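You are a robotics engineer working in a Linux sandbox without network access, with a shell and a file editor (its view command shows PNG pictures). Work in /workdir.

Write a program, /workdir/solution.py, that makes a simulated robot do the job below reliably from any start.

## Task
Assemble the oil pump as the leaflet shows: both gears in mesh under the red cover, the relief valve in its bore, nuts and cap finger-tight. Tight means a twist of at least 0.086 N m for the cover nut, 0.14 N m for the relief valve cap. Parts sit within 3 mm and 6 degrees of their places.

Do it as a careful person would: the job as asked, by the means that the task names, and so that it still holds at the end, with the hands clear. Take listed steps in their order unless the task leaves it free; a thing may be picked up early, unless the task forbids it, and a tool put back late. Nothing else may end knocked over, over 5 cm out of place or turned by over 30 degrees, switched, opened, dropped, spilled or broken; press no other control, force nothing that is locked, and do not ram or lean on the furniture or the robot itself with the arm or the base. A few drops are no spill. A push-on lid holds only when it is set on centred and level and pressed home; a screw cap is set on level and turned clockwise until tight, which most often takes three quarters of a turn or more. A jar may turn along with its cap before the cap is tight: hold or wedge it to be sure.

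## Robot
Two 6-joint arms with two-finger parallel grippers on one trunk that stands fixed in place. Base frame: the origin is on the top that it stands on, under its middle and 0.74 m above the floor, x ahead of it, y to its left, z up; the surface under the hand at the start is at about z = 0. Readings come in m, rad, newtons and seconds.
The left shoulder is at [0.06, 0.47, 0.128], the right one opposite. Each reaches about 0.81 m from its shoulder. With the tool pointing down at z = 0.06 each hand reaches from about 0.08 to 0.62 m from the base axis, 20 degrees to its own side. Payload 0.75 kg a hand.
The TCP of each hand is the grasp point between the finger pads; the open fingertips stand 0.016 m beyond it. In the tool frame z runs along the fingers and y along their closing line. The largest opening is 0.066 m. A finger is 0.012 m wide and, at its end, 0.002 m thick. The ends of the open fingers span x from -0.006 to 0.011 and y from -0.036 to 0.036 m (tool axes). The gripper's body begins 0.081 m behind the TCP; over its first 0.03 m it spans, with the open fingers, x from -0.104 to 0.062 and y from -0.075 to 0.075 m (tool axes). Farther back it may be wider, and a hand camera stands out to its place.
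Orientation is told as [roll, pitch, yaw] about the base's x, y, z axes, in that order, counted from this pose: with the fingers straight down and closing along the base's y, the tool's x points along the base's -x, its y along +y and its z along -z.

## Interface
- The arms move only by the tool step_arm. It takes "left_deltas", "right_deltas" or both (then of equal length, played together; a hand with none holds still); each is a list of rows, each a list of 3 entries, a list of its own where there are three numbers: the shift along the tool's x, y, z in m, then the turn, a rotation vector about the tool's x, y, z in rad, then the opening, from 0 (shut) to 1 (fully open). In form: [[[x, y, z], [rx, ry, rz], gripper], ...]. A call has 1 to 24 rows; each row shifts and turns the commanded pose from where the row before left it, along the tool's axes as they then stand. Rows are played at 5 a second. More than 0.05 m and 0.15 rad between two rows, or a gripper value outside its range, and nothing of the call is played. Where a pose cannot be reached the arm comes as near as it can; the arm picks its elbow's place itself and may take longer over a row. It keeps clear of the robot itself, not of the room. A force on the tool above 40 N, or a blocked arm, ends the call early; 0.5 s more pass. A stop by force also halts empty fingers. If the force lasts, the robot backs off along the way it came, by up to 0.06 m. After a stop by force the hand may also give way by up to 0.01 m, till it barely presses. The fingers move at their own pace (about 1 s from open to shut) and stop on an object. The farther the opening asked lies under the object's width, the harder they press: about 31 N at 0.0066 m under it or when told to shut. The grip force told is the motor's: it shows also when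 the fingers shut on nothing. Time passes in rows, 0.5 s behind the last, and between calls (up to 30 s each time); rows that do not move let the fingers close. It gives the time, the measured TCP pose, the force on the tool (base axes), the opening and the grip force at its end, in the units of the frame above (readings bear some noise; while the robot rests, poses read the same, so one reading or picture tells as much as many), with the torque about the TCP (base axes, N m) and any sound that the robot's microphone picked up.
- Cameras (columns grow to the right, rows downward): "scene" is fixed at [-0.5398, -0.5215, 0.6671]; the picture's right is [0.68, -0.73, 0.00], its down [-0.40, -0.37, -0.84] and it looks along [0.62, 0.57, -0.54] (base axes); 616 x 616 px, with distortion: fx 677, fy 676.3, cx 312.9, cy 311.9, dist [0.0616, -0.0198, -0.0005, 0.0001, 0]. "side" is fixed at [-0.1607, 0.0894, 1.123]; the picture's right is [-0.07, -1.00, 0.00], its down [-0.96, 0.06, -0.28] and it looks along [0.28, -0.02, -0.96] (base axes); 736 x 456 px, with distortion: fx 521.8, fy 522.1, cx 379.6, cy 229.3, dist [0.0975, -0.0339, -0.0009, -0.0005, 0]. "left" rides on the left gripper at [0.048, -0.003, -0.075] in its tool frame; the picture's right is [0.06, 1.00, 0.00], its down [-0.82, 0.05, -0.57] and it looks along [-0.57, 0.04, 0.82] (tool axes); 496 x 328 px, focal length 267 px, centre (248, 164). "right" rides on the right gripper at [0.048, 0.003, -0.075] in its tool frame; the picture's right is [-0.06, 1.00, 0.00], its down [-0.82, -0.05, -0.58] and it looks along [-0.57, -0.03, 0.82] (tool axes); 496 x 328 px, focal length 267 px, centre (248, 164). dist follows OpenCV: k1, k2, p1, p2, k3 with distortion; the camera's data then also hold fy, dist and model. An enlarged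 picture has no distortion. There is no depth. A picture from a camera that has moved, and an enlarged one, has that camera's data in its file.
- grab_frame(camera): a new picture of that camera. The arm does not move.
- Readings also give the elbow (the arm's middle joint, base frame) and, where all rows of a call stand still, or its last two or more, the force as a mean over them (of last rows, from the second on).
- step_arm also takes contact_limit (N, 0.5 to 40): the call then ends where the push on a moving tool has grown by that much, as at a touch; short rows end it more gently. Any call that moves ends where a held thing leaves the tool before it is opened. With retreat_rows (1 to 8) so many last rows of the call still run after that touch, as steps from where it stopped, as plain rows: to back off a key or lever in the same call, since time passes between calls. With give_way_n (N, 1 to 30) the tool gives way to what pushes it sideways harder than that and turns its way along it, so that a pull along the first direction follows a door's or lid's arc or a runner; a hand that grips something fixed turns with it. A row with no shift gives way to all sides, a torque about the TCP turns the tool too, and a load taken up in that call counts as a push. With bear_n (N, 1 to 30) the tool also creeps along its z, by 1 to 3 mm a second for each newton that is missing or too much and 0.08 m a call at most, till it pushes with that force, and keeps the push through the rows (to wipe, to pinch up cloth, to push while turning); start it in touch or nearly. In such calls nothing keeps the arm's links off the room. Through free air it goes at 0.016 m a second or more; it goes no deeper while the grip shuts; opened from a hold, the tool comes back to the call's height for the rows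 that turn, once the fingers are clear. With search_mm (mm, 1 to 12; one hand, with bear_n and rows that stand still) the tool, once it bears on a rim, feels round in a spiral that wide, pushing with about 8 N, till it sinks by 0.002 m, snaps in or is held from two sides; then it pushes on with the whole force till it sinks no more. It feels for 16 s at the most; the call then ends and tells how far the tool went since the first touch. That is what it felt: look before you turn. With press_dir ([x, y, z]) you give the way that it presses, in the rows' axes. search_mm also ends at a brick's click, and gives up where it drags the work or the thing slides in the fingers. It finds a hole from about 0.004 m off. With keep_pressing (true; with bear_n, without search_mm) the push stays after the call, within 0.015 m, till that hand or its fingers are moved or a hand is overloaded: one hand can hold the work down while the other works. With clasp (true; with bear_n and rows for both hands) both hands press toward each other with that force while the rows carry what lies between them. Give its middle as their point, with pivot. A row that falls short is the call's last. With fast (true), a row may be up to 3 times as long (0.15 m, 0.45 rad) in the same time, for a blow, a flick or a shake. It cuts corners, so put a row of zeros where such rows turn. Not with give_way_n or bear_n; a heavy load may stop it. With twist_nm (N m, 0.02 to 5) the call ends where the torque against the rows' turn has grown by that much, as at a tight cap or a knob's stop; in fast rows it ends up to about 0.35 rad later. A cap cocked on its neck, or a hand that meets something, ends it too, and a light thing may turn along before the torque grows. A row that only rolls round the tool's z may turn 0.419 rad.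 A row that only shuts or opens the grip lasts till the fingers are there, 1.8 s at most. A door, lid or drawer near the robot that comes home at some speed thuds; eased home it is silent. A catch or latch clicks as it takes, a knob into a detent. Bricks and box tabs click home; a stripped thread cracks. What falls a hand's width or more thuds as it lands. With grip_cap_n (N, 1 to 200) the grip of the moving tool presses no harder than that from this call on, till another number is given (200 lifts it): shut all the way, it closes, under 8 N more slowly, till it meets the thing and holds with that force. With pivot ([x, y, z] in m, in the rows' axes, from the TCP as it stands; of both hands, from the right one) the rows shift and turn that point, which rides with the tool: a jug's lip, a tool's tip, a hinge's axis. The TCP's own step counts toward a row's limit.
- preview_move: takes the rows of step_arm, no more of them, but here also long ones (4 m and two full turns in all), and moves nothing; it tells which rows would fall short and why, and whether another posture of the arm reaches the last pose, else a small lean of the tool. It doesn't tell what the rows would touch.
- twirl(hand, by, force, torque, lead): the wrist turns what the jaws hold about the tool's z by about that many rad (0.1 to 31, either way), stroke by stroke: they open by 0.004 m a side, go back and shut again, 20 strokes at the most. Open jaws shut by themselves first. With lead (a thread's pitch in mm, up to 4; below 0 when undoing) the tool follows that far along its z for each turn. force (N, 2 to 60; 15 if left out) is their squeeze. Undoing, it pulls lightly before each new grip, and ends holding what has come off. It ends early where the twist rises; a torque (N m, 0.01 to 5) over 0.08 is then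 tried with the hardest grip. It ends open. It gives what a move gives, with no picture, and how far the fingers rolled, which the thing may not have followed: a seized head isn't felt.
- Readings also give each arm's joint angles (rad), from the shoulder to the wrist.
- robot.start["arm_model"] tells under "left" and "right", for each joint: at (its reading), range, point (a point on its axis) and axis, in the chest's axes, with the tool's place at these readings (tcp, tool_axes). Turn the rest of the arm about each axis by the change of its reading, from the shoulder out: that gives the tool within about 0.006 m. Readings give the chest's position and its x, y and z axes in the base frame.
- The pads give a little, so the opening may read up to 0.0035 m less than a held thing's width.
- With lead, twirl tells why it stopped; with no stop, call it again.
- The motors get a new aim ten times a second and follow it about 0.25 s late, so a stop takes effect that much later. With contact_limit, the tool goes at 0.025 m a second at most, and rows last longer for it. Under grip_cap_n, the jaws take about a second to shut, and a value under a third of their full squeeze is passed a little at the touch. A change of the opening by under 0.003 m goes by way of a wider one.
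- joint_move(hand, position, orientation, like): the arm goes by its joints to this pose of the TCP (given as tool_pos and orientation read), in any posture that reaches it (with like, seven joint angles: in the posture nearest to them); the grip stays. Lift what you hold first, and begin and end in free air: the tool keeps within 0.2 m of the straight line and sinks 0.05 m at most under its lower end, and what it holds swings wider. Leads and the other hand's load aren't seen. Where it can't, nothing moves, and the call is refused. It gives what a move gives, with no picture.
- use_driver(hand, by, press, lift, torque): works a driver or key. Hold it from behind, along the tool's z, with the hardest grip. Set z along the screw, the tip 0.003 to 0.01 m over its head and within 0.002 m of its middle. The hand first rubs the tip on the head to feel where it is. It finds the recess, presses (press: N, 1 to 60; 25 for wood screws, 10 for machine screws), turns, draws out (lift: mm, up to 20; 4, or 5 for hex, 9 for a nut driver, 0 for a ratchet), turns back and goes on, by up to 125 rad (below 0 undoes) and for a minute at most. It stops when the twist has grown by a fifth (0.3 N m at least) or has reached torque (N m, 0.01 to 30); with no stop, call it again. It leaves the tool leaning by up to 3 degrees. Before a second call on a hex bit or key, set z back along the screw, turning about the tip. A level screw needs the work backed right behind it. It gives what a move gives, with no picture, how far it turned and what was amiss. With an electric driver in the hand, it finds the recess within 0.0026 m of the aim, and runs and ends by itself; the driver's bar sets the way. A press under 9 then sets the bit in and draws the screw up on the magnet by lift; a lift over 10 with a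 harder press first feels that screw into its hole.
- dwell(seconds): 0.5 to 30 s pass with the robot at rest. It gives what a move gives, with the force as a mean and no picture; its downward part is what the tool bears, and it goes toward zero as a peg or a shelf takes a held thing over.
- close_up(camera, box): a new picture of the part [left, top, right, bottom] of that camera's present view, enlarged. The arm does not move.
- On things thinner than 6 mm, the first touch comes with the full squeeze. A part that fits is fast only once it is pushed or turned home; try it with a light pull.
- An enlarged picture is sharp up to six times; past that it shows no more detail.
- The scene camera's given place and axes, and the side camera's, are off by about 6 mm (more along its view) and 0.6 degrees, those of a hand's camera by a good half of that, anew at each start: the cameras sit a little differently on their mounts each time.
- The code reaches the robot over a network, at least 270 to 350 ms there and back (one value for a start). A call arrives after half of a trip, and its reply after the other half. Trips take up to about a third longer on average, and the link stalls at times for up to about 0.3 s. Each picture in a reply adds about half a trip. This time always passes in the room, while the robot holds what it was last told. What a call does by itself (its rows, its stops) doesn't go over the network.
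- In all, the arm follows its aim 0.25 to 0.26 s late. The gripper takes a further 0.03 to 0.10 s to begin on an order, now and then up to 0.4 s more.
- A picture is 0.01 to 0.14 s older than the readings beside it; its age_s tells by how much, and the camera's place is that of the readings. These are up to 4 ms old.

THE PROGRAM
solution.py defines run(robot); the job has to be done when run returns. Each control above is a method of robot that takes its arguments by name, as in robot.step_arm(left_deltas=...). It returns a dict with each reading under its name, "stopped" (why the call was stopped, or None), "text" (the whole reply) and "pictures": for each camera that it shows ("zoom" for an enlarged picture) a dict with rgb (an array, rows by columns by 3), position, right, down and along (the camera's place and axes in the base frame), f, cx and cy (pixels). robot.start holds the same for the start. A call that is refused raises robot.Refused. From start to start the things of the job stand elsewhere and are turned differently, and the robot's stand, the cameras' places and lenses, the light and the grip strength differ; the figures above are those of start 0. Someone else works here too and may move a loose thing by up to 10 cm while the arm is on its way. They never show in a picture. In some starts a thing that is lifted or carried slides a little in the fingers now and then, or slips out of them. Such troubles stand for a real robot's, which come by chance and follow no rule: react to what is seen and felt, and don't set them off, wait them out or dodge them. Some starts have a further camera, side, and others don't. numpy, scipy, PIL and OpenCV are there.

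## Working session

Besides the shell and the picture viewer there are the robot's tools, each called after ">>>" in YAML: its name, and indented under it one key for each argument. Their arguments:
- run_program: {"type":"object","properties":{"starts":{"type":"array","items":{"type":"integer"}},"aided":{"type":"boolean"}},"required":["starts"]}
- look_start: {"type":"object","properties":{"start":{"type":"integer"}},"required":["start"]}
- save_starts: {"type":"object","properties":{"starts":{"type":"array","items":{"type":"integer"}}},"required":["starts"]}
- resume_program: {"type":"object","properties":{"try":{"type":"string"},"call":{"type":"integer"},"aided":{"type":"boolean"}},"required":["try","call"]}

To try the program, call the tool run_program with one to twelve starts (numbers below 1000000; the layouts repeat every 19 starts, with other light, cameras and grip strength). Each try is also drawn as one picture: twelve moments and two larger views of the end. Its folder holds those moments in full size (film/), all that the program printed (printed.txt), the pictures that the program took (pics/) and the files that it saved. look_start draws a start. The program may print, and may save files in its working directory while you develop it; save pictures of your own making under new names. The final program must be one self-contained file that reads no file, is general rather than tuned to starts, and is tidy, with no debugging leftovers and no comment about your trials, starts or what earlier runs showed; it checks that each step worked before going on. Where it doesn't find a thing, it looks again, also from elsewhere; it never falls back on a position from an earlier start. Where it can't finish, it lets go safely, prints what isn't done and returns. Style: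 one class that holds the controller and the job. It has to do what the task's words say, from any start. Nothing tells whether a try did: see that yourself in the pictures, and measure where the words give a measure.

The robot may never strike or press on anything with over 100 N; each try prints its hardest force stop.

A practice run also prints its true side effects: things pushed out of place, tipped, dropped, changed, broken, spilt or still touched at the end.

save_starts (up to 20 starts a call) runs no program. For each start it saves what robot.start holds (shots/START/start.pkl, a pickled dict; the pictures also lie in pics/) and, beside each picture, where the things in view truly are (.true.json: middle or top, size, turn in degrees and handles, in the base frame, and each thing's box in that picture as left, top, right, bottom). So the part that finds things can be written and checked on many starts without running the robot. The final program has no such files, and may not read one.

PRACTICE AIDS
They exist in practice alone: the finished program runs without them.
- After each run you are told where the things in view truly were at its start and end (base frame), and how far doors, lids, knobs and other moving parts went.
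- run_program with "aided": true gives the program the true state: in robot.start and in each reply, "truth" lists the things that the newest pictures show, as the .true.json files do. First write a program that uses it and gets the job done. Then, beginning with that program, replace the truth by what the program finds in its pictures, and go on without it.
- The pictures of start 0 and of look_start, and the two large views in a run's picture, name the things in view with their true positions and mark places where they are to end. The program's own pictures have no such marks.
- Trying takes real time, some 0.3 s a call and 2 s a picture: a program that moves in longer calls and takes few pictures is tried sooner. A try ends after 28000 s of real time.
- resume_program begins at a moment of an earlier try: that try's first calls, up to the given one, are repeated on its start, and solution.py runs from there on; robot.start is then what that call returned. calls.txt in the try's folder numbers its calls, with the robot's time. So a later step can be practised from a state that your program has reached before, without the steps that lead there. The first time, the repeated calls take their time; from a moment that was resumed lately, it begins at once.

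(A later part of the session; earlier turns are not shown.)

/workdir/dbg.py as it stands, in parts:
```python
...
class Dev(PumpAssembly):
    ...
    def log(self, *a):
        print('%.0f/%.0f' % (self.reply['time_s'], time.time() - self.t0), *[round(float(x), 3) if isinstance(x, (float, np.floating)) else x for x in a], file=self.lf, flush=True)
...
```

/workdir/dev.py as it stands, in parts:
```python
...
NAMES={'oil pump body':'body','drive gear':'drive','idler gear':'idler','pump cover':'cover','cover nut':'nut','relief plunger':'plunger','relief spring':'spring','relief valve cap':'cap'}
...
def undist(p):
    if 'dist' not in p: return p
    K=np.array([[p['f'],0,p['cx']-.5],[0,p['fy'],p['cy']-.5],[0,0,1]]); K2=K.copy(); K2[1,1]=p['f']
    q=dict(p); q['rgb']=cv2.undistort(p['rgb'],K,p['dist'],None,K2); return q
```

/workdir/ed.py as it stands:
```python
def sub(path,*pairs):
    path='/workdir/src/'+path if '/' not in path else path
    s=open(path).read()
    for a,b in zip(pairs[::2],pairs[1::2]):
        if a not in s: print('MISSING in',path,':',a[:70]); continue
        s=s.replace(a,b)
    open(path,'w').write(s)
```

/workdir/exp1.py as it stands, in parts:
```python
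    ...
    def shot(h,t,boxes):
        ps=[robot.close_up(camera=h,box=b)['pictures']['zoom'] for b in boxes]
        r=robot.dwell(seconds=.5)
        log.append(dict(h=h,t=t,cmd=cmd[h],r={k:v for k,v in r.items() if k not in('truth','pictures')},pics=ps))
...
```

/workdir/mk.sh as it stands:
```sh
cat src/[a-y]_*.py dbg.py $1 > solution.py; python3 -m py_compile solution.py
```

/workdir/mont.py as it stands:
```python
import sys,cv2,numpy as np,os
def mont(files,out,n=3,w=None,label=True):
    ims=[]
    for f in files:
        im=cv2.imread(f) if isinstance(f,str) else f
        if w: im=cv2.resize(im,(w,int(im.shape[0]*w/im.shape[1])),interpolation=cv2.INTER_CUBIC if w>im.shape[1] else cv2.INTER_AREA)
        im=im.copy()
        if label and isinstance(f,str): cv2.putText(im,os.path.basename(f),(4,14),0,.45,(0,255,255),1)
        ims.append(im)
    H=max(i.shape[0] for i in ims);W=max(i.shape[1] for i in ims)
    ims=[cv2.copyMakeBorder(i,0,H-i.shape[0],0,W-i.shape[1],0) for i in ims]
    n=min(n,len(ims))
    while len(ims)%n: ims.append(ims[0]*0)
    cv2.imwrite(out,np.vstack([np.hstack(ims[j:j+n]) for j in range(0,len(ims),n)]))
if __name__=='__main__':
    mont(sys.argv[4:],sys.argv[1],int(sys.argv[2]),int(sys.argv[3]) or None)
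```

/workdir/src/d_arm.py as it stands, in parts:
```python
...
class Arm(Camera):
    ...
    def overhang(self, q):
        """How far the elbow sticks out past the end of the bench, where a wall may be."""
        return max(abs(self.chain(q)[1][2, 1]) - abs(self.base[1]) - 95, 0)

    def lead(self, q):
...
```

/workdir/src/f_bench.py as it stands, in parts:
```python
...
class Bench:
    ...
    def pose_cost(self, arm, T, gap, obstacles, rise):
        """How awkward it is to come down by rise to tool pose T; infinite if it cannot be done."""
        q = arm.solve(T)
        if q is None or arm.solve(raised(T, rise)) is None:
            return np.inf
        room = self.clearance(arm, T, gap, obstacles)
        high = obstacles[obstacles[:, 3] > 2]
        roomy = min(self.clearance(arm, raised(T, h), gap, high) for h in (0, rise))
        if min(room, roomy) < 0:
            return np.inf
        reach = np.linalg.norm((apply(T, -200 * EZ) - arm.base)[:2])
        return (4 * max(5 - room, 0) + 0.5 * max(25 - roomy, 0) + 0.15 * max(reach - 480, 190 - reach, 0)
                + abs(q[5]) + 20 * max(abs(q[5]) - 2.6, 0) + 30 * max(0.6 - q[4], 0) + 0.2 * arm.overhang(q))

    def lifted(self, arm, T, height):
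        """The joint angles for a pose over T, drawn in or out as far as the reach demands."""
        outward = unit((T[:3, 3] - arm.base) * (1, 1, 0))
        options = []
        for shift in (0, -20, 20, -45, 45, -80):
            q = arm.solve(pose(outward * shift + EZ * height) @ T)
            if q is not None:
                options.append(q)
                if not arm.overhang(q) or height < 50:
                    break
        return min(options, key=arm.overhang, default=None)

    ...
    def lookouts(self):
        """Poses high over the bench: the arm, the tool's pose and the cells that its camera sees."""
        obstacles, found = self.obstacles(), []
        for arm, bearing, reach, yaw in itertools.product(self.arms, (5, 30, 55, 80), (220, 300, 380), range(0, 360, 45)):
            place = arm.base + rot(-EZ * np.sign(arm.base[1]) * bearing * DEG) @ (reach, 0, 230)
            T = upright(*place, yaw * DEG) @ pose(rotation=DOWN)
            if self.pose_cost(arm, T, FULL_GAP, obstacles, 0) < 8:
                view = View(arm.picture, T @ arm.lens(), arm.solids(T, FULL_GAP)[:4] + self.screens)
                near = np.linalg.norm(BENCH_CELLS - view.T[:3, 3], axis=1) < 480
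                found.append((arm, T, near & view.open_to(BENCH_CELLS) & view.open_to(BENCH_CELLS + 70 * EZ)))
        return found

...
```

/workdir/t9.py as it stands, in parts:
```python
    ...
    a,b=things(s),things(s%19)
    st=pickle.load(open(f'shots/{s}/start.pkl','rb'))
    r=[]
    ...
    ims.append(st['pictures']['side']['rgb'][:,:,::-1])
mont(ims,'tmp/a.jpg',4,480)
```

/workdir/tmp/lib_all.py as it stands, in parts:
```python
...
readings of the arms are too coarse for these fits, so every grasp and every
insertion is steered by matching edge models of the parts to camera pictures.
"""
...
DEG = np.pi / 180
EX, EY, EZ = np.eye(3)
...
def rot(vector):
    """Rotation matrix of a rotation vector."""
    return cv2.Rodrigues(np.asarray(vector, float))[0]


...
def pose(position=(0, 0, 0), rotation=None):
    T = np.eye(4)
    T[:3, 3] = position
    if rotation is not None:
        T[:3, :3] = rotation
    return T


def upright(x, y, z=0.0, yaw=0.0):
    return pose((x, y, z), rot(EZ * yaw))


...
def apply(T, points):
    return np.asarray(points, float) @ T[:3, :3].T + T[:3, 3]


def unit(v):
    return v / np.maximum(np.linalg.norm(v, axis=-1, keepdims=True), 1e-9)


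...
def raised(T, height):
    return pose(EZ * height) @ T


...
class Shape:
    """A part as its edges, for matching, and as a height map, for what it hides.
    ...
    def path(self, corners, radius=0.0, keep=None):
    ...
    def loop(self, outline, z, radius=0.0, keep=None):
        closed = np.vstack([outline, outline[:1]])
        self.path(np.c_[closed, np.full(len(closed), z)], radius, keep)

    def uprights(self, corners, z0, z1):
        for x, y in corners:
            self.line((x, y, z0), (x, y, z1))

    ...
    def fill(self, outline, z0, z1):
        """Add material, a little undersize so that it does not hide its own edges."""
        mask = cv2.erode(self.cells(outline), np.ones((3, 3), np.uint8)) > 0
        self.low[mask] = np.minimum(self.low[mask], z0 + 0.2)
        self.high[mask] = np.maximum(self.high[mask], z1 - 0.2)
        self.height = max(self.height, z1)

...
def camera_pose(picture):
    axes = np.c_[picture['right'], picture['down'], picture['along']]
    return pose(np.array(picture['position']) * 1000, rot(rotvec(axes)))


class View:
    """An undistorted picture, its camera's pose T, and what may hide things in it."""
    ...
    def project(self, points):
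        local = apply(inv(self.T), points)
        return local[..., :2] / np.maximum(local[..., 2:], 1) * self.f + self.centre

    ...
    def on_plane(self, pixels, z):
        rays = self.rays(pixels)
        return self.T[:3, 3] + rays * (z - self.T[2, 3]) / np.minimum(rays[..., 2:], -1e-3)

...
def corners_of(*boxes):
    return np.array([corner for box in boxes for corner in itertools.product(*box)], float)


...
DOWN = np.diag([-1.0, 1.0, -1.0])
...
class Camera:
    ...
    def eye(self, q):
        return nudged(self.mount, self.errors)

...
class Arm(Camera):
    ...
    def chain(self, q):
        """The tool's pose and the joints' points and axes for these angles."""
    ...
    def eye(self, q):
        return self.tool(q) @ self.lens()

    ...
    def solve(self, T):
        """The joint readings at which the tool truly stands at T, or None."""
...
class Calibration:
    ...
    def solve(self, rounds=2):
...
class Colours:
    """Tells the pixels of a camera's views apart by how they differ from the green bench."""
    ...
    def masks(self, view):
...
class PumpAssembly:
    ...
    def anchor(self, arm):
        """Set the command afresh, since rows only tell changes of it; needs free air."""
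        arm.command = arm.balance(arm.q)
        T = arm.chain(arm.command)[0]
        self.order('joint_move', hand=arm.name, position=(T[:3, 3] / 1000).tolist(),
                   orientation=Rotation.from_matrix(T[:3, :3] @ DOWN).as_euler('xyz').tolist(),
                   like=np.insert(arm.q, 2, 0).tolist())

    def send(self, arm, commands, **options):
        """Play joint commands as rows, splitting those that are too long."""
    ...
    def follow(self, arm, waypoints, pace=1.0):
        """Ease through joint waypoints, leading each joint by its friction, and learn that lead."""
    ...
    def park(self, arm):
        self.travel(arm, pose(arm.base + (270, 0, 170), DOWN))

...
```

>>> run_program:
  starts: [2003,333333,500000,54321,100000,250001,818,17,999999,7777,12345,4242]
  aided: true

```text
start 2003: the program ran to its end; ended at 139 s after 119 calls; force stops 0; side effects: none; picture: runs/016_start2003/film.png
truly, at the start (base frame, m): oil pump body middle [0.133, -0.013, 0.039], turned -176.0 degrees; drive gear middle [0.031, -0.327, 0.028], turned -179.0 degrees; idler gear middle [0.161, -0.123, 0.025], turned -94.0 degrees; pump cover middle [0.203, -0.274, 0.013], turned 35.0 degrees; relief plunger middle [0.025, -0.104, 0.018], turned -116.0 degrees; relief spring middle [0.104, 0.257, 0.014], turned 96.0 degrees; cover nut middle [0.247, 0.09, 0.006], turned -126.0 degrees; cover nut middle [0.198, 0.348, 0.006], turned 70.0 degrees; relief valve cap middle [0.114, 0.121, 0.017], turned -137.0 degrees
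truly, at the end (base frame, m): oil pump body middle [0.133, -0.013, 0.039], turned -176.0 degrees; drive gear middle [0.031, -0.327, 0.028], turned -179.0 degrees; idler gear middle [0.161, -0.123, 0.025], turned -94.0 degrees; pump cover middle [0.203, -0.274, 0.013], turned 35.0 degrees; relief plunger middle [0.025, -0.104, 0.018], turned -116.0 degrees; relief spring middle [0.104, 0.257, 0.014], turned 96.0 degrees; cover nut middle [0.247, 0.09, 0.006], turned -126.0 degrees; cover nut middle [0.198, 0.348, 0.006], turned 70.0 degrees; relief valve cap middle [0.114, 0.121, 0.017], turned -137.0 degrees; door lever middle [0.511, -0.672, 0.281], turned to -0.0 degrees (shut 0.0, open 40.0)
truly, parts that move: door lever turns from 0 (shut) to 40 (open) degrees: -0 at the start, -0 to -0 on the way, -0 at the end

start 333333: the program ran to its end; ended at 116 s after 110 calls; force stops 0; side effects: none; picture: runs/016_start333333/film.png
truly, at the start (base frame, m): oil pump body middle [0.147, -0.063, 0.039], turned 174.0 degrees; drive gear middle [0.028, -0.13, 0.035], turned -3.0 degrees; idler gear middle [0.22, -0.378, 0.025], turned 162.0 degrees; pump cover middle [0.217, -0.2, 0.013], turned 15.0 degrees; relief plunger middle [0.289, 0.049, 0.018], turned 157.0 degrees; relief spring middle [0.019, 0.075, 0.014], turned 88.0 degrees; cover nut middle [0.115, 0.102, 0.006], turned -16.0 degrees; cover nut middle [0.174, 0.275, 0.006], turned -115.0 degrees; relief valve cap middle [0.168, 0.148, 0.017], turned 9.0 degrees
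truly, at the end (base frame, m): oil pump body middle [0.147, -0.063, 0.039], turned 174.0 degrees; drive gear middle [0.028, -0.13, 0.035], turned -3.0 degrees; idler gear middle [0.22, -0.378, 0.025], turned 162.0 degrees; pump cover middle [0.217, -0.2, 0.013], turned 15.0 degrees; relief plunger middle [0.289, 0.049, 0.018], turned 157.0 degrees; relief spring middle [0.019, 0.075, 0.014], turned 88.0 degrees; cover nut middle [0.115, 0.102, 0.006], turned -16.0 degrees; cover nut middle [0.174, 0.275, 0.006], turned -115.0 degrees; relief valve cap middle [0.168, 0.148, 0.017], turned 9.0 degrees; door lever middle [0.511, -0.672, 0.281], turned to -0.0 degrees (shut 0.0, open 40.0)
truly, parts that move: door lever turns from 0 (shut) to 40 (open) degrees: -0 at the start, -0 to -0 on the way, -0 at the end

start 500000: the program ran to its end; ended at 130 s after 113 calls; force stops 0; side effects: none; picture: runs/016_start500000/film.png
truly, at the start (base frame, m): oil pump body middle [0.139, 0.136, 0.039], turned -126.0 degrees; drive gear middle [0.102, 0.312, 0.02], turned 98.0 degrees; idler gear middle [0.273, 0.376, 0.025], turned 24.0 degrees; pump cover middle [0.014, 0.3, 0.013], turned 97.0 degrees; relief plunger middle [0.172, -0.053, 0.018], turned 124.0 degrees; relief spring middle [-0.005, -0.179, 0.014], turned 25.0 degrees; cover nut middle [0.108, -0.008, 0.006], turned -121.0 degrees; cover nut middle [0.04, -0.093, 0.006], turned -117.0 degrees; relief valve cap middle [0.066, -0.267, 0.017], turned -18.0 degrees; leaflet middle [0.445, 0.03, 0.133], turned -87.0 degrees; duct tape middle [0.5, -0.35, 0.024], turned -78.0 degrees
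truly, at the end (base frame, m): oil pump body middle [0.139, 0.136, 0.039], turned -126.0 degrees; drive gear middle [0.102, 0.312, 0.02], turned 98.0 degrees; idler gear middle [0.273, 0.376, 0.025], turned 24.0 degrees; pump cover middle [0.014, 0.3, 0.013], turned 97.0 degrees; relief plunger middle [0.172, -0.053, 0.018], turned 124.0 degrees; relief spring middle [-0.005, -0.179, 0.014], turned 25.0 degrees; cover nut middle [0.108, -0.008, 0.006], turned -121.0 degrees; cover nut middle [0.04, -0.093, 0.006], turned -117.0 degrees; relief valve cap middle [0.066, -0.267, 0.017], turned -18.0 degrees; duct tape middle [0.5, -0.35, 0.024], turned -78.0 degrees; leaflet middle [0.445, 0.03, 0.133], turned -87.0 degrees

start 54321: the program ran to its end; ended at 105 s after 91 calls; force stops 0; side effects: none; picture: runs/016_start54321/film.png
truly, at the start (base frame, m): oil pump body middle [0.149, -0.045, 0.039], turned 102.0 degrees; drive gear middle [0.022, 0.153, 0.035], turned -53.0 degrees; idler gear middle [0.085, 0.231, 0.025], turned 46.0 degrees; pump cover middle [0.136, 0.121, 0.013], turned -46.0 degrees; relief plunger middle [0.048, -0.053, 0.018], turned 72.0 degrees; relief spring middle [0.148, -0.169, 0.014], turned 110.0 degrees; cover nut middle [0.16, -0.221, 0.006], turned 169.0 degrees; cover nut middle [0.317, -0.23, 0.006], turned -13.0 degrees; relief valve cap middle [0.047, -0.245, 0.017], turned 1.0 degrees; leaflet middle [0.423, 0.072, 0.133], turned -98.0 degrees; duct tape middle [0.5, -0.45, 0.024], turned -78.0 degrees
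truly, at the end (base frame, m): oil pump body middle [0.149, -0.045, 0.039], turned 102.0 degrees; drive gear middle [0.022, 0.153, 0.035], turned -53.0 degrees; idler gear middle [0.085, 0.231, 0.025], turned 46.0 degrees; pump cover middle [0.136, 0.121, 0.013], turned -46.0 degrees; relief plunger middle [0.048, -0.053, 0.018], turned 72.0 degrees; relief spring middle [0.148, -0.169, 0.014], turned 110.0 degrees; cover nut middle [0.16, -0.221, 0.006], turned 169.0 degrees; cover nut middle [0.317, -0.23, 0.006], turned -13.0 degrees; relief valve cap middle [0.047, -0.245, 0.017], turned 1.0 degrees; duct tape middle [0.5, -0.45, 0.024], turned -78.0 degrees; leaflet middle [0.423, 0.072, 0.133], turned -98.0 degrees
Traceback (most recent call last):
  File "solution.py", line 1350, in run
    try: go(j)
         ~~^^^
  File "solution.py", line 1380, in go
    last=a; j.travel(a,T); shoot(a,3,BENCH_CELLS[cells])
            ~~~~~~~~^^^^^
  File "solution.py", line 1178, in travel
    self.follow(arm, waypoints)
    ~~~~~~~~~~~^^^^^^^^^^^^^^^^
  File "solution.py", line 1144, in follow
    self.send(arm, commands)
    ~~~~~~~~~^^^^^^^^^^^^^^^
  File "solution.py", line 1126, in send
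    raise Setback(f"the {arm.name} arm was stopped: {reply['stopped']}")
<run_path>.Setback: the left arm was stopped: stopped in row 19 (left hand): the arm was blocked (upper arm on something outside); the commanded pose is now the measured one

start 100000: the program ran to its end; ended at 134 s after 111 calls; force stops 0; side effects: none; picture: runs/016_start100000/film.png
truly, at the start (base frame, m): oil pump body middle [0.094, -0.198, 0.039], turned 147.0 degrees; drive gear middle [0.085, -0.016, 0.035], turned 67.0 degrees; idler gear middle [0.236, 0.399, 0.025], turned 71.0 degrees; pump cover middle [0.129, 0.204, 0.013], turned 170.0 degrees; relief plunger middle [0.272, -0.032, 0.018], turned 49.0 degrees; relief spring middle [0.143, -0.085, 0.014], turned -3.0 degrees; cover nut middle [0.119, -0.362, 0.006], turned 52.0 degrees; cover nut middle [0.39, -0.204, 0.006], turned 2.0 degrees; relief valve cap middle [0.235, 0.025, 0.017], turned -41.0 degrees; leaflet middle [0.447, 0.059, 0.133], turned -80.0 degrees; duct tape middle [0.5, -0.35, 0.024], turned -78.0 degrees
truly, at the end (base frame, m): oil pump body middle [0.094, -0.198, 0.039], turned 147.0 degrees; drive gear middle [0.085, -0.016, 0.035], turned 67.0 degrees; idler gear middle [0.236, 0.399, 0.025], turned 71.0 degrees; pump cover middle [0.129, 0.204, 0.013], turned 170.0 degrees; relief plunger middle [0.272, -0.032, 0.018], turned 49.0 degrees; relief spring middle [0.143, -0.085, 0.014], turned -3.0 degrees; cover nut middle [0.119, -0.362, 0.006], turned 52.0 degrees; cover nut middle [0.39, -0.204, 0.006], turned 2.0 degrees; relief valve cap middle [0.235, 0.025, 0.017], turned -41.0 degrees; duct tape middle [0.5, -0.35, 0.024], turned -78.0 degrees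; leaflet middle [0.447, 0.059, 0.133], turned -80.0 degrees

start 250001: the program ran to its end; ended at 125 s after 111 calls; force stops 0; side effects: none; picture: runs/016_start250001/film.png
truly, at the start (base frame, m): oil pump body middle [0.236, 0.107, 0.039], turned 83.0 degrees; drive gear middle [0.107, -0.017, 0.035], turned 92.0 degrees; idler gear middle [0.221, 0.411, 0.025], turned -96.0 degrees; pump cover middle [0.049, 0.327, 0.013], turned 33.0 degrees; relief plunger middle [0.135, -0.1, 0.018], turned 71.0 degrees; relief spring middle [-0.001, -0.163, 0.014], turned 48.0 degrees; cover nut middle [0.241, -0.292, 0.006], turned 48.0 degrees; cover nut middle [0.089, -0.251, 0.006], turned 167.0 degrees; relief valve cap middle [0.116, -0.341, 0.017], turned 83.0 degrees; leaflet middle [0.416, 0.158, 0.133], turned -90.0 degrees; duct tape middle [0.5, -0.35, 0.024], turned -78.0 degrees
truly, at the end (base frame, m): oil pump body middle [0.236, 0.107, 0.039], turned 83.0 degrees; drive gear middle [0.107, -0.017, 0.035], turned 92.0 degrees; idler gear middle [0.221, 0.411, 0.025], turned -96.0 degrees; pump cover middle [0.049, 0.327, 0.013], turned 33.0 degrees; relief plunger middle [0.135, -0.1, 0.018], turned 71.0 degrees; relief spring middle [-0.001, -0.163, 0.014], turned 48.0 degrees; cover nut middle [0.241, -0.292, 0.006], turned 48.0 degrees; cover nut middle [0.089, -0.251, 0.006], turned 167.0 degrees; relief valve cap middle [0.116, -0.341, 0.017], turned 83.0 degrees; duct tape middle [0.5, -0.35, 0.024], turned -78.0 degrees; leaflet middle [0.416, 0.158, 0.133], turned -90.0 degrees

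start 818: the program ran to its end; ended at 126 s after 116 calls; force stops 0; side effects: none; picture: runs/016_start818/film.png
truly, at the start (base frame, m): oil pump body middle [0.045, -0.3, 0.039], turned -169.0 degrees; drive gear middle [0.123, 0.179, 0.035], turned 133.0 degrees; idler gear middle [0.328, 0.267, 0.025], turned 109.0 degrees; pump cover middle [0.147, 0.014, 0.013], turned -90.0 degrees; relief plunger middle [0.233, -0.04, 0.018], turned 51.0 degrees; relief spring middle [0.171, -0.253, 0.014], turned 118.0 degrees; cover nut middle [0.231, -0.192, 0.006], turned 90.0 degrees; cover nut middle [0.27, -0.044, 0.006], turned -165.0 degrees; relief valve cap middle [0.111, -0.117, 0.017], turned -32.0 degrees; duct tape middle [0.5, -0.35, 0.024], turned -78.0 degrees
truly, at the end (base frame, m): oil pump body middle [0.045, -0.3, 0.039], turned -169.0 degrees; drive gear middle [0.123, 0.179, 0.035], turned 133.0 degrees; idler gear middle [0.328, 0.267, 0.025], turned 109.0 degrees; pump cover middle [0.147, 0.014, 0.013], turned -90.0 degrees; relief plunger middle [0.233, -0.04, 0.018], turned 51.0 degrees; relief spring middle [0.171, -0.253, 0.014], turned 118.0 degrees; cover nut middle [0.231, -0.192, 0.006], turned 90.0 degrees; cover nut middle [0.27, -0.044, 0.006], turned -165.0 degrees; relief valve cap middle [0.111, -0.117, 0.017], turned -32.0 degrees; leaflet middle [0.416, -0.002, 0.133], turned -96.0 degrees

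start 17: the program ran to its end; ended at 83 s after 79 calls; force stops 0; side effects: none; picture: runs/016_start17/film.png
truly, at the start (base frame, m): oil pump body middle [0.121, -0.161, 0.039], turned 156.0 degrees; drive gear middle [0.098, 0.16, 0.018], turned -96.0 degrees; idler gear middle [0.157, 0.283, 0.025], turned 51.0 degrees; pump cover middle [0.048, 0.21, 0.013], turned -116.0 degrees; relief plunger middle [0.202, -0.018, 0.018], turned 38.0 degrees; relief spring middle [0.081, 0.051, 0.014], turned -156.0 degrees; cover nut middle [0.234, -0.239, 0.006], turned -1.0 degrees; cover nut middle [0.201, -0.408, 0.006], turned 93.0 degrees; relief valve cap middle [0.213, -0.305, 0.017], turned -87.0 degrees; duct tape middle [0.5, -0.45, 0.024], turned -78.0 degrees
truly, at the end (base frame, m): oil pump body middle [0.121, -0.161, 0.039], turned 156.0 degrees; drive gear middle [0.098, 0.16, 0.018], turned -96.0 degrees; idler gear middle [0.157, 0.283, 0.025], turned 51.0 degrees; pump cover middle [0.048, 0.21, 0.013], turned -116.0 degrees; relief plunger middle [0.202, -0.018, 0.018], turned 38.0 degrees; relief spring middle [0.081, 0.051, 0.014], turned -156.0 degrees; cover nut middle [0.234, -0.239, 0.006], turned -1.0 degrees; cover nut middle [0.201, -0.408, 0.006], turned 93.0 degrees; relief valve cap middle [0.213, -0.305, 0.017], turned -87.0 degrees; duct tape middle [0.5, -0.45, 0.024], turned -78.0 degrees; leaflet middle [0.391, -0.085, 0.133], turned -100.0 degrees
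Traceback (most recent call last):
  File "solution.py", line 1350, in run
    try: go(j)
         ~~^^^
  File "solution.py", line 1380, in go
    last=a; j.travel(a,T); shoot(a,3,BENCH_CELLS[cells])
            ~~~~~~~~^^^^^
  File "solution.py", line 1178, in travel
    self.follow(arm, waypoints)
    ~~~~~~~~~~~^^^^^^^^^^^^^^^^
  File "solution.py", line 1144, in follow
    self.send(arm, commands)
    ~~~~~~~~~^^^^^^^^^^^^^^^
  File "solution.py", line 1126, in send
    raise Setback(f"the {arm.name} arm was stopped: {reply['stopped']}")
<run_path>.Setback: the left arm was stopped: stopped in row 20 (left hand): the arm was blocked (upper arm on something outside); the commanded pose is now the measured one

start 999999: the program ran to its end; ended at 132 s after 106 calls; force stops 0; side effects: none; picture: runs/016_start999999/film.png
truly, at the start (base frame, m): oil pump body middle [0.172, 0.052, 0.039], turned -84.0 degrees; drive gear middle [0.111, 0.313, 0.02], turned 88.0 degrees; idler gear middle [0.313, 0.318, 0.025], turned 16.0 degrees; pump cover middle [0.079, 0.215, 0.013], turned 165.0 degrees; relief plunger middle [0.028, -0.277, 0.018], turned -177.0 degrees; relief spring middle [0.207, -0.072, 0.014], turned -75.0 degrees; cover nut middle [0.052, -0.096, 0.006], turned 31.0 degrees; cover nut middle [0.157, -0.234, 0.006], turned -33.0 degrees; relief valve cap middle [0.109, -0.349, 0.017], turned 127.0 degrees; leaflet middle [0.382, -0.086, 0.133], turned -89.0 degrees; duct tape middle [0.5, -0.4, 0.024], turned -78.0 degrees
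truly, at the end (base frame, m): oil pump body middle [0.172, 0.052, 0.039], turned -84.0 degrees; drive gear middle [0.111, 0.313, 0.02], turned 88.0 degrees; idler gear middle [0.313, 0.318, 0.025], turned 16.0 degrees; pump cover middle [0.079, 0.215, 0.013], turned 165.0 degrees; relief plunger middle [0.028, -0.277, 0.018], turned -177.0 degrees; relief spring middle [0.207, -0.072, 0.014], turned -75.0 degrees; cover nut middle [0.052, -0.096, 0.006], turned 31.0 degrees; cover nut middle [0.157, -0.234, 0.006], turned -33.0 degrees; relief valve cap middle [0.109, -0.349, 0.017], turned 127.0 degrees; duct tape middle [0.5, -0.4, 0.024], turned -78.0 degrees; leaflet middle [0.382, -0.086, 0.133], turned -89.0 degrees

start 7777: the program ran to its end; ended at 112 s after 93 calls; force stops 0; side effects: none; picture: runs/016_start7777/film.png
truly, at the start (base frame, m): oil pump body middle [0.133, -0.113, 0.039], turned 90.0 degrees; drive gear middle [0.087, 0.053, 0.035], turned -175.0 degrees; idler gear middle [0.219, 0.064, 0.025], turned -129.0 degrees; pump cover middle [0.097, 0.268, 0.013], turned -115.0 degrees; relief plunger middle [0.212, -0.437, 0.018], turned 139.0 degrees; relief spring middle [0.105, -0.251, 0.014], turned 21.0 degrees; cover nut middle [0.021, -0.313, 0.006], turned 177.0 degrees; cover nut middle [0.109, -0.21, 0.006], turned 121.0 degrees; relief valve cap middle [0.231, -0.026, 0.017], turned -76.0 degrees; duct tape middle [0.5, -0.45, 0.024], turned -78.0 degrees
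truly, at the end (base frame, m): oil pump body middle [0.133, -0.113, 0.039], turned 90.0 degrees; drive gear middle [0.087, 0.053, 0.035], turned -175.0 degrees; idler gear middle [0.219, 0.064, 0.025], turned -129.0 degrees; pump cover middle [0.097, 0.268, 0.013], turned -115.0 degrees; relief plunger middle [0.212, -0.437, 0.018], turned 139.0 degrees; relief spring middle [0.105, -0.251, 0.014], turned 21.0 degrees; cover nut middle [0.021, -0.313, 0.006], turned 177.0 degrees; cover nut middle [0.109, -0.21, 0.006], turned 121.0 degrees; relief valve cap middle [0.231, -0.026, 0.017], turned -76.0 degrees; duct tape middle [0.5, -0.45, 0.024], turned -78.0 degrees; leaflet middle [0.441, 0.007, 0.133], turned -83.0 degrees
Traceback (most recent call last):
  File "solution.py", line 1350, in run
    try: go(j)
         ~~^^^
  File "solution.py", line 1380, in go
    last=a; j.travel(a,T); shoot(a,3,BENCH_CELLS[cells])
            ~~~~~~~~^^^^^
  File "solution.py", line 1178, in travel
    self.follow(arm, waypoints)
    ~~~~~~~~~~~^^^^^^^^^^^^^^^^
  File "solution.py", line 1144, in follow
    self.send(arm, commands)
    ~~~~~~~~~^^^^^^^^^^^^^^^
  File "solution.py", line 1126, in send
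    raise Setback(f"the {arm.name} arm was stopped: {reply['stopped']}")
<run_path>.Setback: the left arm was stopped: stopped in row 20 (left hand): the arm was blocked (upper arm on something outside); the commanded pose is now the measured one

start 12345: the program ran to its end; ended at 128 s after 118 calls; force stops 0; side effects: none; picture: runs/016_start12345/film.png
truly, at the start (base frame, m): oil pump body middle [0.144, -0.109, 0.039], turned -71.0 degrees; drive gear middle [0.149, 0.015, 0.035], turned 153.0 degrees; idler gear middle [0.252, 0.035, 0.025], turned 119.0 degrees; pump cover middle [0.014, 0.268, 0.013], turned -47.0 degrees; relief plunger middle [0.249, -0.228, 0.018], turned 92.0 degrees; relief spring middle [0.046, -0.32, 0.014], turned 60.0 degrees; cover nut middle [0.17, -0.35, 0.006], turned -70.0 degrees; cover nut middle [0.02, -0.124, 0.006], turned -176.0 degrees; relief valve cap middle [0.153, -0.276, 0.017], turned 54.0 degrees; duct tape middle [0.5, -0.45, 0.024], turned -78.0 degrees; leaflet middle [0.403, -0.001, 0.133], turned -90.0 degrees
truly, at the end (base frame, m): oil pump body middle [0.144, -0.109, 0.039], turned -71.0 degrees; drive gear middle [0.149, 0.015, 0.035], turned 153.0 degrees; idler gear middle [0.252, 0.035, 0.025], turned 119.0 degrees; pump cover middle [0.014, 0.268, 0.013], turned -47.0 degrees; relief plunger middle [0.249, -0.228, 0.018], turned 92.0 degrees; relief spring middle [0.046, -0.32, 0.014], turned 60.0 degrees; cover nut middle [0.17, -0.35, 0.006], turned -70.0 degrees; cover nut middle [0.02, -0.124, 0.006], turned -176.0 degrees; relief valve cap middle [0.153, -0.276, 0.017], turned 54.0 degrees; leaflet middle [0.403, -0.001, 0.133], turned -90.0 degrees

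start 4242: the program ran to its end; ended at 116 s after 108 calls; force stops 0; side effects: none; picture: runs/016_start4242/film.png
truly, at the start (base frame, m): oil pump body middle [0.181, 0.042, 0.039], turned -132.0 degrees; drive gear middle [0.188, 0.178, 0.035], turned -6.0 degrees; idler gear middle [0.003, 0.226, 0.025], turned 106.0 degrees; pump cover middle [0.101, 0.254, 0.013], turned 74.0 degrees; relief plunger middle [0.118, -0.206, 0.018], turned 131.0 degrees; relief spring middle [0.033, -0.115, 0.014], turned 91.0 degrees; cover nut middle [0.225, -0.075, 0.006], turned 115.0 degrees; cover nut middle [0.068, -0.33, 0.006], turned 70.0 degrees; relief valve cap middle [0.126, -0.101, 0.017], turned 77.0 degrees; leaflet middle [0.436, 0.095, 0.133], turned -89.0 degrees; duct tape middle [0.5, -0.35, 0.024], turned -78.0 degrees
truly, at the end (base frame, m): oil pump body middle [0.181, 0.042, 0.039], turned -132.0 degrees; drive gear middle [0.188, 0.178, 0.035], turned -6.0 degrees; idler gear middle [0.003, 0.226, 0.025], turned 106.0 degrees; pump cover middle [0.101, 0.254, 0.013], turned 74.0 degrees; relief plunger middle [0.118, -0.206, 0.018], turned 131.0 degrees; relief spring middle [0.033, -0.115, 0.014], turned 91.0 degrees; cover nut middle [0.225, -0.075, 0.006], turned 115.0 degrees; cover nut middle [0.068, -0.33, 0.006], turned 70.0 degrees; relief valve cap middle [0.126, -0.101, 0.017], turned 77.0 degrees; duct tape middle [0.5, -0.35, 0.024], turned -78.0 degrees; leaflet middle [0.436, 0.095, 0.133], turned -89.0 degrees
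```

```bash
cd /workdir && head -20 runs/016_start54321/log.txt; for s in 54321 17 7777; do grep station runs/016_start$s/log.txt | tail -1; tail -2 runs/016_start$s/calls.txt | cut -c1-400; done; grep -h "station left" runs/016_*/log.txt | cut -d' ' -f3- | cut -d']' -f1 | sort | uniq -c; grep -l "station left \[ 98" runs/016_*/log.txt
cat > t8.py <<'E'
from dev import *
ims=[]
for s in range(19):
    best=None
    for d in glob.glob('shots/*'):
        if int(d[6:])%19==s:
            st=pickle.load(open(d+'/start.pkl','rb')); p=undist(st['pictures']['side']); v=View(p,camera_pose(p))
            sg=-1 if s in(8,16) else 1
            g=np.mgrid[500:-200:-2.5,760:440:-2,0:1].transpose(1,2,3,0)[:,:,0]*(sg,sg,1.)
            px=v.project(g).astype('f4'); im=cv2.remap(p['rgb'],px,None,1)[:,:,::-1].copy(); n=(im.sum(2)>0).sum()
            if best is None or n>best[0]: best=n,im
    im=cv2.convertScaleAbs(best[1],alpha=1.6)
    for y in(600,650,700): im[::6,(760-y)//2]=(0,255,255)
    cv2.putText(im,str(s),(120,270),0,.6,(0,0,255),2); ims.append(im)
mont(ims,'tmp/a.jpg',10)
E
python3 t8.py
```

```text
0/2 side (454, 736, 3) 514.6 370.2 228.1 507.1 379.6 229.3
0/4 scene (616, 616, 3) 706.4 312.7 311.5 699.4 312.9 311.9
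0/4 leaflet [426.29  65.01  10.29] 0.684
0/4 fingers 0.974
2/5 fingers 0.957
12/13 travel 4 [-0.29  0.78 -0.28 -0.01 -0.02 -0.03]
15/15 travel 4 [-0.87 -0.55  1.   -0.09 -0.41 -0.11]
15/36 shot side 12
15/68 shot scene 16
15/70 lookouts 164 1.502
15/70 station right [125.99 -95.77 230.  ] 135.0 1060 5559
39/78 travel 4 [-0.61  1.32  0.38  0.09 -0.09  0.23]
39/92 shot right 9
39/92 station left [112.09 174.56 230.  ] -135.0 1023 4499
51/101 travel 4 [0.01 0.33 0.73 0.11 0.07 0.18]
59/108 travel 4 [-0.45 -1.35  0.89  0.04 -0.12  0.15]
59/122 shot left 9
59/122 station right [125.99 -95.77 230.  ] -90.0 602 3476
71/129 travel 4 [-0.24  1.37  1.45 -0.29 -0.21 -0.17]
78/136 travel 4 [-0.06  0.01 -0.01  0.2  -0.03 -0.02]
88/164 station left [186.19 289.79 230.  ] -135.0 369 2326
90 100.4 s step_arm
91 104.9 s step_arm
68/149 station left [ 98.2  253.34 230.  ] -135.0 536 2943
78 78.2 s step_arm
79 83.0 s step_arm
95/179 station left [186.19 289.79 230.  ] -135.0 336 2320
92 106.5 s step_arm
93 111.3 s step_arm
      2 left [ 98.2  253.34 230.  
      7 left [112.09 174.56 230.  
      8 left [125.99  95.77 230.  
      7 left [186.19 289.79 230.  
      4 left [232.07 224.25 230.  
      1 left [358.86 443.85 230.  
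      2 left [389.09 280.   230.  
      2 left [438.55 436.88 230.  
runs/016_start17/log.txt
runs/016_start999999/log.txt
```

View /workdir/tmp/a.jpg

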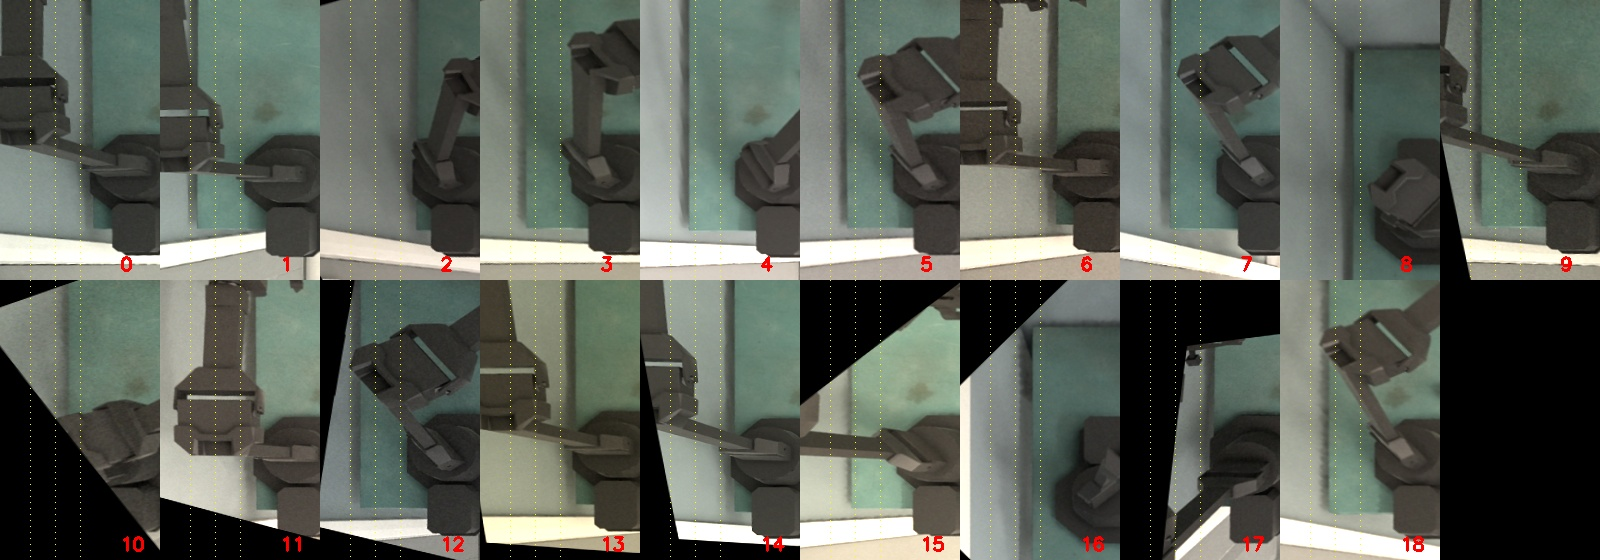

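```bash
cd /workdir && cat > exp8.py <<'E'
def run(robot):
    j=Dev(robot)
    try: go(j)
    except Exception: traceback.print_exc(); j.log(traceback.format_exc())
def go(j):
    a=j.arms[0]; j.anchor(a); j.park(a)
    for bearing in(35,60,85,110):
        q=a.solve(pose(a.base+rot(-EZ*bearing*DEG)@(260,0,200),DOWN)); j.follow(a,[a.q,q])
        for k in range(24):
            try: j.send(a,[a.command-np.eye(6)[1]*.016])
            except Setback as e: j.log(e); break
            E=a.chain(a.q)[1][2]-a.base; lag=(a.q-a.command)[1]*1e3
            j.log(bearing,'b %.0f'%np.hypot(*E[:2]),'lag %.0f'%lag,j.reply['left_ft_force'])
            if k==2: l0=lag
            if k>2 and lag>l0+14: break
        j.follow(a,[a.q,q])
E
sh mk.sh exp8.py
```

```text
(no output)
```

>>> run_program:
  starts: [0]
  aided: true

```text
start 0: the program ran to its end; ended at 53 s after 40 calls; force stops 0; side effects: none; picture: runs/017_start0/film.png
truly, at the start (base frame, m): oil pump body middle [0.149, -0.045, 0.039], turned 102.0 degrees; drive gear middle [0.022, 0.153, 0.035], turned -53.0 degrees; idler gear middle [0.085, 0.231, 0.025], turned 46.0 degrees; pump cover middle [0.136, 0.121, 0.013], turned -46.0 degrees; relief plunger middle [0.048, -0.053, 0.018], turned 72.0 degrees; relief spring middle [0.148, -0.169, 0.014], turned 110.0 degrees; cover nut middle [0.16, -0.221, 0.006], turned 169.0 degrees; cover nut middle [0.317, -0.23, 0.006], turned -13.0 degrees; relief valve cap middle [0.047, -0.245, 0.017], turned 1.0 degrees; duct tape middle [0.5, -0.45, 0.024], turned -78.0 degrees; leaflet middle [0.423, 0.072, 0.133], turned -98.0 degrees
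truly, at the end (base frame, m): oil pump body middle [0.149, -0.045, 0.039], turned 102.0 degrees; drive gear middle [0.022, 0.153, 0.035], turned -53.0 degrees; idler gear middle [0.085, 0.231, 0.025], turned 46.0 degrees; pump cover middle [0.136, 0.121, 0.013], turned -46.0 degrees; relief plunger middle [0.048, -0.053, 0.018], turned 72.0 degrees; relief spring middle [0.148, -0.169, 0.014], turned 110.0 degrees; cover nut middle [0.16, -0.221, 0.006], turned 169.0 degrees; cover nut middle [0.317, -0.23, 0.006], turned -13.0 degrees; relief valve cap middle [0.047, -0.245, 0.017], turned 1.0 degrees; duct tape middle [0.5, -0.45, 0.024], turned -78.0 degrees
```

```bash
cd /workdir && for b in 35 60 85 110; do grep " $b b" $(ls -d runs/*_start0 | tail -1)/log.txt | tail -4; done
```

```text
14/11 35 b 71 lag 23 [0.6, -0.9, -4.6]
15/12 35 b 77 lag 20 [1.3, -1.5, -4.1]
16/12 35 b 78 lag 30 [4.3, -2.3, -2.5]
17/13 35 b 79 lag 46 [5.6, -4.4, -4.5]
23/19 60 b 40 lag 24 [2.4, -1.8, -2.2]
24/19 60 b 46 lag 22 [2.4, -3.4, -0.1]
25/20 60 b 51 lag 21 [2.3, -3.0, -0.7]
26/20 60 b 51 lag 38 [4.7, -7.2, -1.3]
35/27 85 b 51 lag 20 [1.2, -4.1, -0.3]
36/28 85 b 55 lag 23 [0.1, -5.0, -0.3]
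37/29 85 b 55 lag 39 [2.2, -7.1, -4.5]
38/30 85 b 55 lag 55 [2.9, -11.6, -3.0]
48/37 110 b 49 lag 68 [-1.6, -2.9, -2.6]
49/37 110 b 55 lag 65 [-1.1, -3.5, -0.1]
50/38 110 b 58 lag 70 [-2.2, -3.6, -1.7]
51/39 110 b 58 lag 86 [-4.7, -7.1, -1.7]
```

```bash
cd /workdir && cat > tmp/e.py <<'E'
import sys; sys.path.insert(0,'/workdir')
from ed import sub
sub('d_arm.py','''        """How far the elbow sticks out past the end of the bench, where a wall may be."""
        return max(abs(self.chain(q)[1][2, 1]) - abs(self.base[1]) - 95, 0)
''','''        """How far the elbow leans back past the arm's foot, where a wall may be."""
        upper = rot(self.axes[1] * (q[1] - self.zero[1])) @ (self.points[2] - self.points[1])
        return max(-upper @ unit((self.points[4] - self.base) * (1, 1, 0)) - 38, 0)
''')
sub('f_bench.py','''        q = arm.solve(T)
        if q is None or arm.solve(raised(T, rise)) is None:
''','''        q, above = arm.solve(T), arm.solve(raised(T, rise))
        if q is None or above is None:
''','+ 0.2 * arm.overhang(q))','+ 2 * arm.overhang(above))','(0, -20, 20, -45, 45, -80):','(0, -20, 20, -45, 45, -80, 80):','(220, 300, 380)','(275, 380)')
E
python3 tmp/e.py
cat > fake.py <<'E'
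from dev import *
class Fake:
    """cameras replayed from mosaics"""
    def __init__(self,s):
        self.start=pickle.load(open(f'/workdir/shots/{s}/start.pkl','rb')); self.shots=pickle.load(open(f'/workdir/runs/016_start{s}/survey.pkl','rb')); self.n=0
        self.truth={}
        for sh in self.shots:
            for t in sh['truth']:
                if t['name'] in NAMES: self.truth[t['name'],tuple(np.round(t['centre'],2))]=t
        self.truth=list(self.truth.values())
    def use(self,i):
        sh=self.shot=self.shots[i]; fr=sh['frame']; k=5 if sh['q'] is None else 3
        self.f=fr['f']*k; self.c=np.array([fr['cx'],fr['cy']])*k; h,w=fr['rgb'].shape[:2]
        self.im=cv2.resize(undist(fr)['rgb'],None,fx=k,fy=k,interpolation=cv2.INTER_CUBIC)
        for t in sh['tiles']:
            s=self.f/t['f']; M=np.array([[s,0,self.c[0]-.5-s*(t['cx']-.5)],[0,s,self.c[1]-.5-s*(t['cy']-.5)]])
            cv2.warpAffine(cv2.imdecode(t['rgb'],1),M,(w*k,h*k),self.im,cv2.INTER_LINEAR,cv2.BORDER_TRANSPARENT)
        return sh
    def close_up(self,camera,box):
        fr=self.shot['frame']; self.n+=1; h,w=fr['rgb'].shape[:2]; b=np.array(box,float).reshape(2,2)
        K=np.array([[fr['f'],0,fr['cx']],[0,fr.get('fy',fr['f']),fr['cy']],[0,0,1]])
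        n=cv2.undistortPoints(b[:,None],K,np.array(fr.get('dist',[0,0,0,0,0]),float))[:,0]
        f=min(w/(n[1,0]-n[0,0]),h/(n[1,1]-n[0,1])); c=-n[0]*f; s=self.f/f
        im=self.im
        if s>1.5: im=cv2.blur(im,(int(s)|1,)*2)
        M=np.array([[s,0,self.c[0]-.5-s*(c[0]-.5)],[0,s,self.c[1]-.5-s*(c[1]-.5)]])
        return {'pictures':{'zoom':dict(fr,rgb=cv2.warpAffine(im,M,(w,h),flags=cv2.INTER_LINEAR|cv2.WARP_INVERSE_MAP),f=f,cx=c[0],cy=c[1])}}
S=[2003, 333333, 500000, 54321, 100000, 250001, 818, 17, 999999, 7777, 12345, 4242]
COL={'bench':(0,90,0),'red':(0,0,255),'brass':(0,200,255),'blue':(255,0,0),'grey':(150,150,150),'white':(255,255,255)}
def paint(m):
    im=np.zeros(m['bench'].shape+(3,),'u1')
    for k,c in COL.items():
        if k in m: im[m[k]]=c
    return im
E
cat > t8.py <<'E'
from fake import *
ims=[]
for s in S[:12:2]:
    r=Fake(s)
    for i in(0,2):
        sh=r.use(i); h,w=sh['frame']['rgb'].shape[:2]; p=r.close_up('',[0,0,w,h])['pictures']['zoom']; v=View(p,camera_pose(p))
        ims+=[v.rgb[:,:,::-1],paint(Colours(v).masks(v))]
mont(ims,'tmp/a.jpg',4,490)
E
python3 t8.py
```

```text
(no output)
```

View /workdir/tmp/a.jpg

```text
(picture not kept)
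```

```bash
cd /workdir && cat > t8.py <<'E'
from fake import *
def rack(l,w,h):
    s=Shape('brass',70,np.pi,1.5); o=np.array([[l,w],[-l,w],[-l,-w],[l,-w]])/2
    s.fill(o,0,h); s.loop(o,0); s.loop(o,h); s.uprights(o,0,h); return s
ims=[]
for s in S:
    r=Fake(s)
    for i in range(2,len(r.shots)):
        sh=r.use(i); p=dict(rgb=r.im,f=r.f,cx=r.c[0],cy=r.c[1]); v=View(p,camera_pose(sh['frame']))
        m=Colours(v).masks(v)['brass']; cs,_=cv2.findContours(m.astype('u1'),0,1)
        for c in cs:
            c=c[:,0]
            if len(c)<200 or (c<3).any() or (c>v.size-4).any(): continue
            if cv2.contourArea(c)<.96*cv2.contourArea(cv2.convexHull(c)): continue
            P=v.on_plane(c,10)[:,:2].astype('f4'); (x,y),(a,b),ang=cv2.minAreaRect(P)
            if a<b: a,b,ang=b,a,ang+90
            if not(60<a<150 and b<70): continue
            def res(p):
                H=v.project(apply(upright(p[0],p[1],0,p[2]),corners_of(((-p[3]/2,p[3]/2),(-p[4]/2,p[4]/2),(0,p[5])))))
                e=ConvexHull(H).equations; return (c[::3]@e[:,:2].T+e[:,2]).max(1)+.5
            o=least_squares(res,[x,y,ang*DEG,a,b-5,15],loss='soft_l1',x_scale=[1,1,.02,1,1,1])
            if np.std(o.fun)<.8:
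                print(s,i,o.x.round(1),np.std(o.fun).round(2))
                g=np.mgrid[-30:30:.25,-65:65:.25].transpose(1,2,0)[...,::-1]; px=v.project(apply(upright(*o.x[:2],0,o.x[2]),np.insert(g,2,o.x[5],2)))
                ims.append(cv2.remap(v.rgb,px.astype('f4'),None,1)[:,:,::-1])
mont(ims[:6],'tmp/a.jpg',2)
E
python3 t8.py
```

```text
500000 2 [212.7 -97.8   1.5  82.8  31.7  22.1] 0.53
500000 3 [205.9 294.8   1.6 127.4  47.9  26.1] 0.53
500000 6 [ 208.6 -107.9    1.5   87.8   30.    15.2] 0.6
54321 2 [ 160.1 -213.2    1.5   82.6   29.5   14.8] 0.79
54321 5 [ 166.5 -220.8    1.5   86.7   27.7   19.1] 0.58
100000 2 [ 190.2 -133.3    1.6   89.    30.5   15.2] 0.49
100000 3 [205.9 271.2   1.6 125.8  47.8  26.4] 0.57
250001 2 [ 211.5 -158.3    1.5   83.8   29.    13.5] 0.48
250001 3 [203.2 273.4   1.6 124.7  46.7  27.7] 0.7
250001 7 [ 206.3 -129.3    1.5   84.4   30.    13.9] 0.6
818 2 [212.5 268.7   1.6 127.8  47.9  26.6] 0.61
818 3 [ 201.4 -144.4    1.6   86.8   27.6   18.5] 0.59
818 7 [ 198.  -141.5    1.5   86.9   28.2   18.7] 0.58
17 2 [193.4 198.2   1.6 127.9  47.9  26.7] 0.43
17 3 [ 189.  -216.6    1.5   87.5   28.1   19.6] 0.72
999999 2 [200.2 253.4   1.6 129.1  48.8  25.8] 0.6
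999999 3 [ 197.9 -176.9    1.5   88.3   29.5   17.4] 0.51
999999 4 [193.7 250.5   1.6 128.1  46.3  27.3] 0.57
7777 2 [ 193.6 -229.4    1.6   86.2   29.4   13.9] 0.47
12345 2 [176.6 187.1   1.6 122.   44.8  28.5] 0.71
12345 3 [ 214.8 -228.8    1.6   88.2   29.7   14.9] 0.47
12345 5 [ 201.  -246.9    1.6   82.    28.6   12.2] 0.41
4242 3 [185.1 273.3   1.6 125.9  46.8  26.9] 0.63
```

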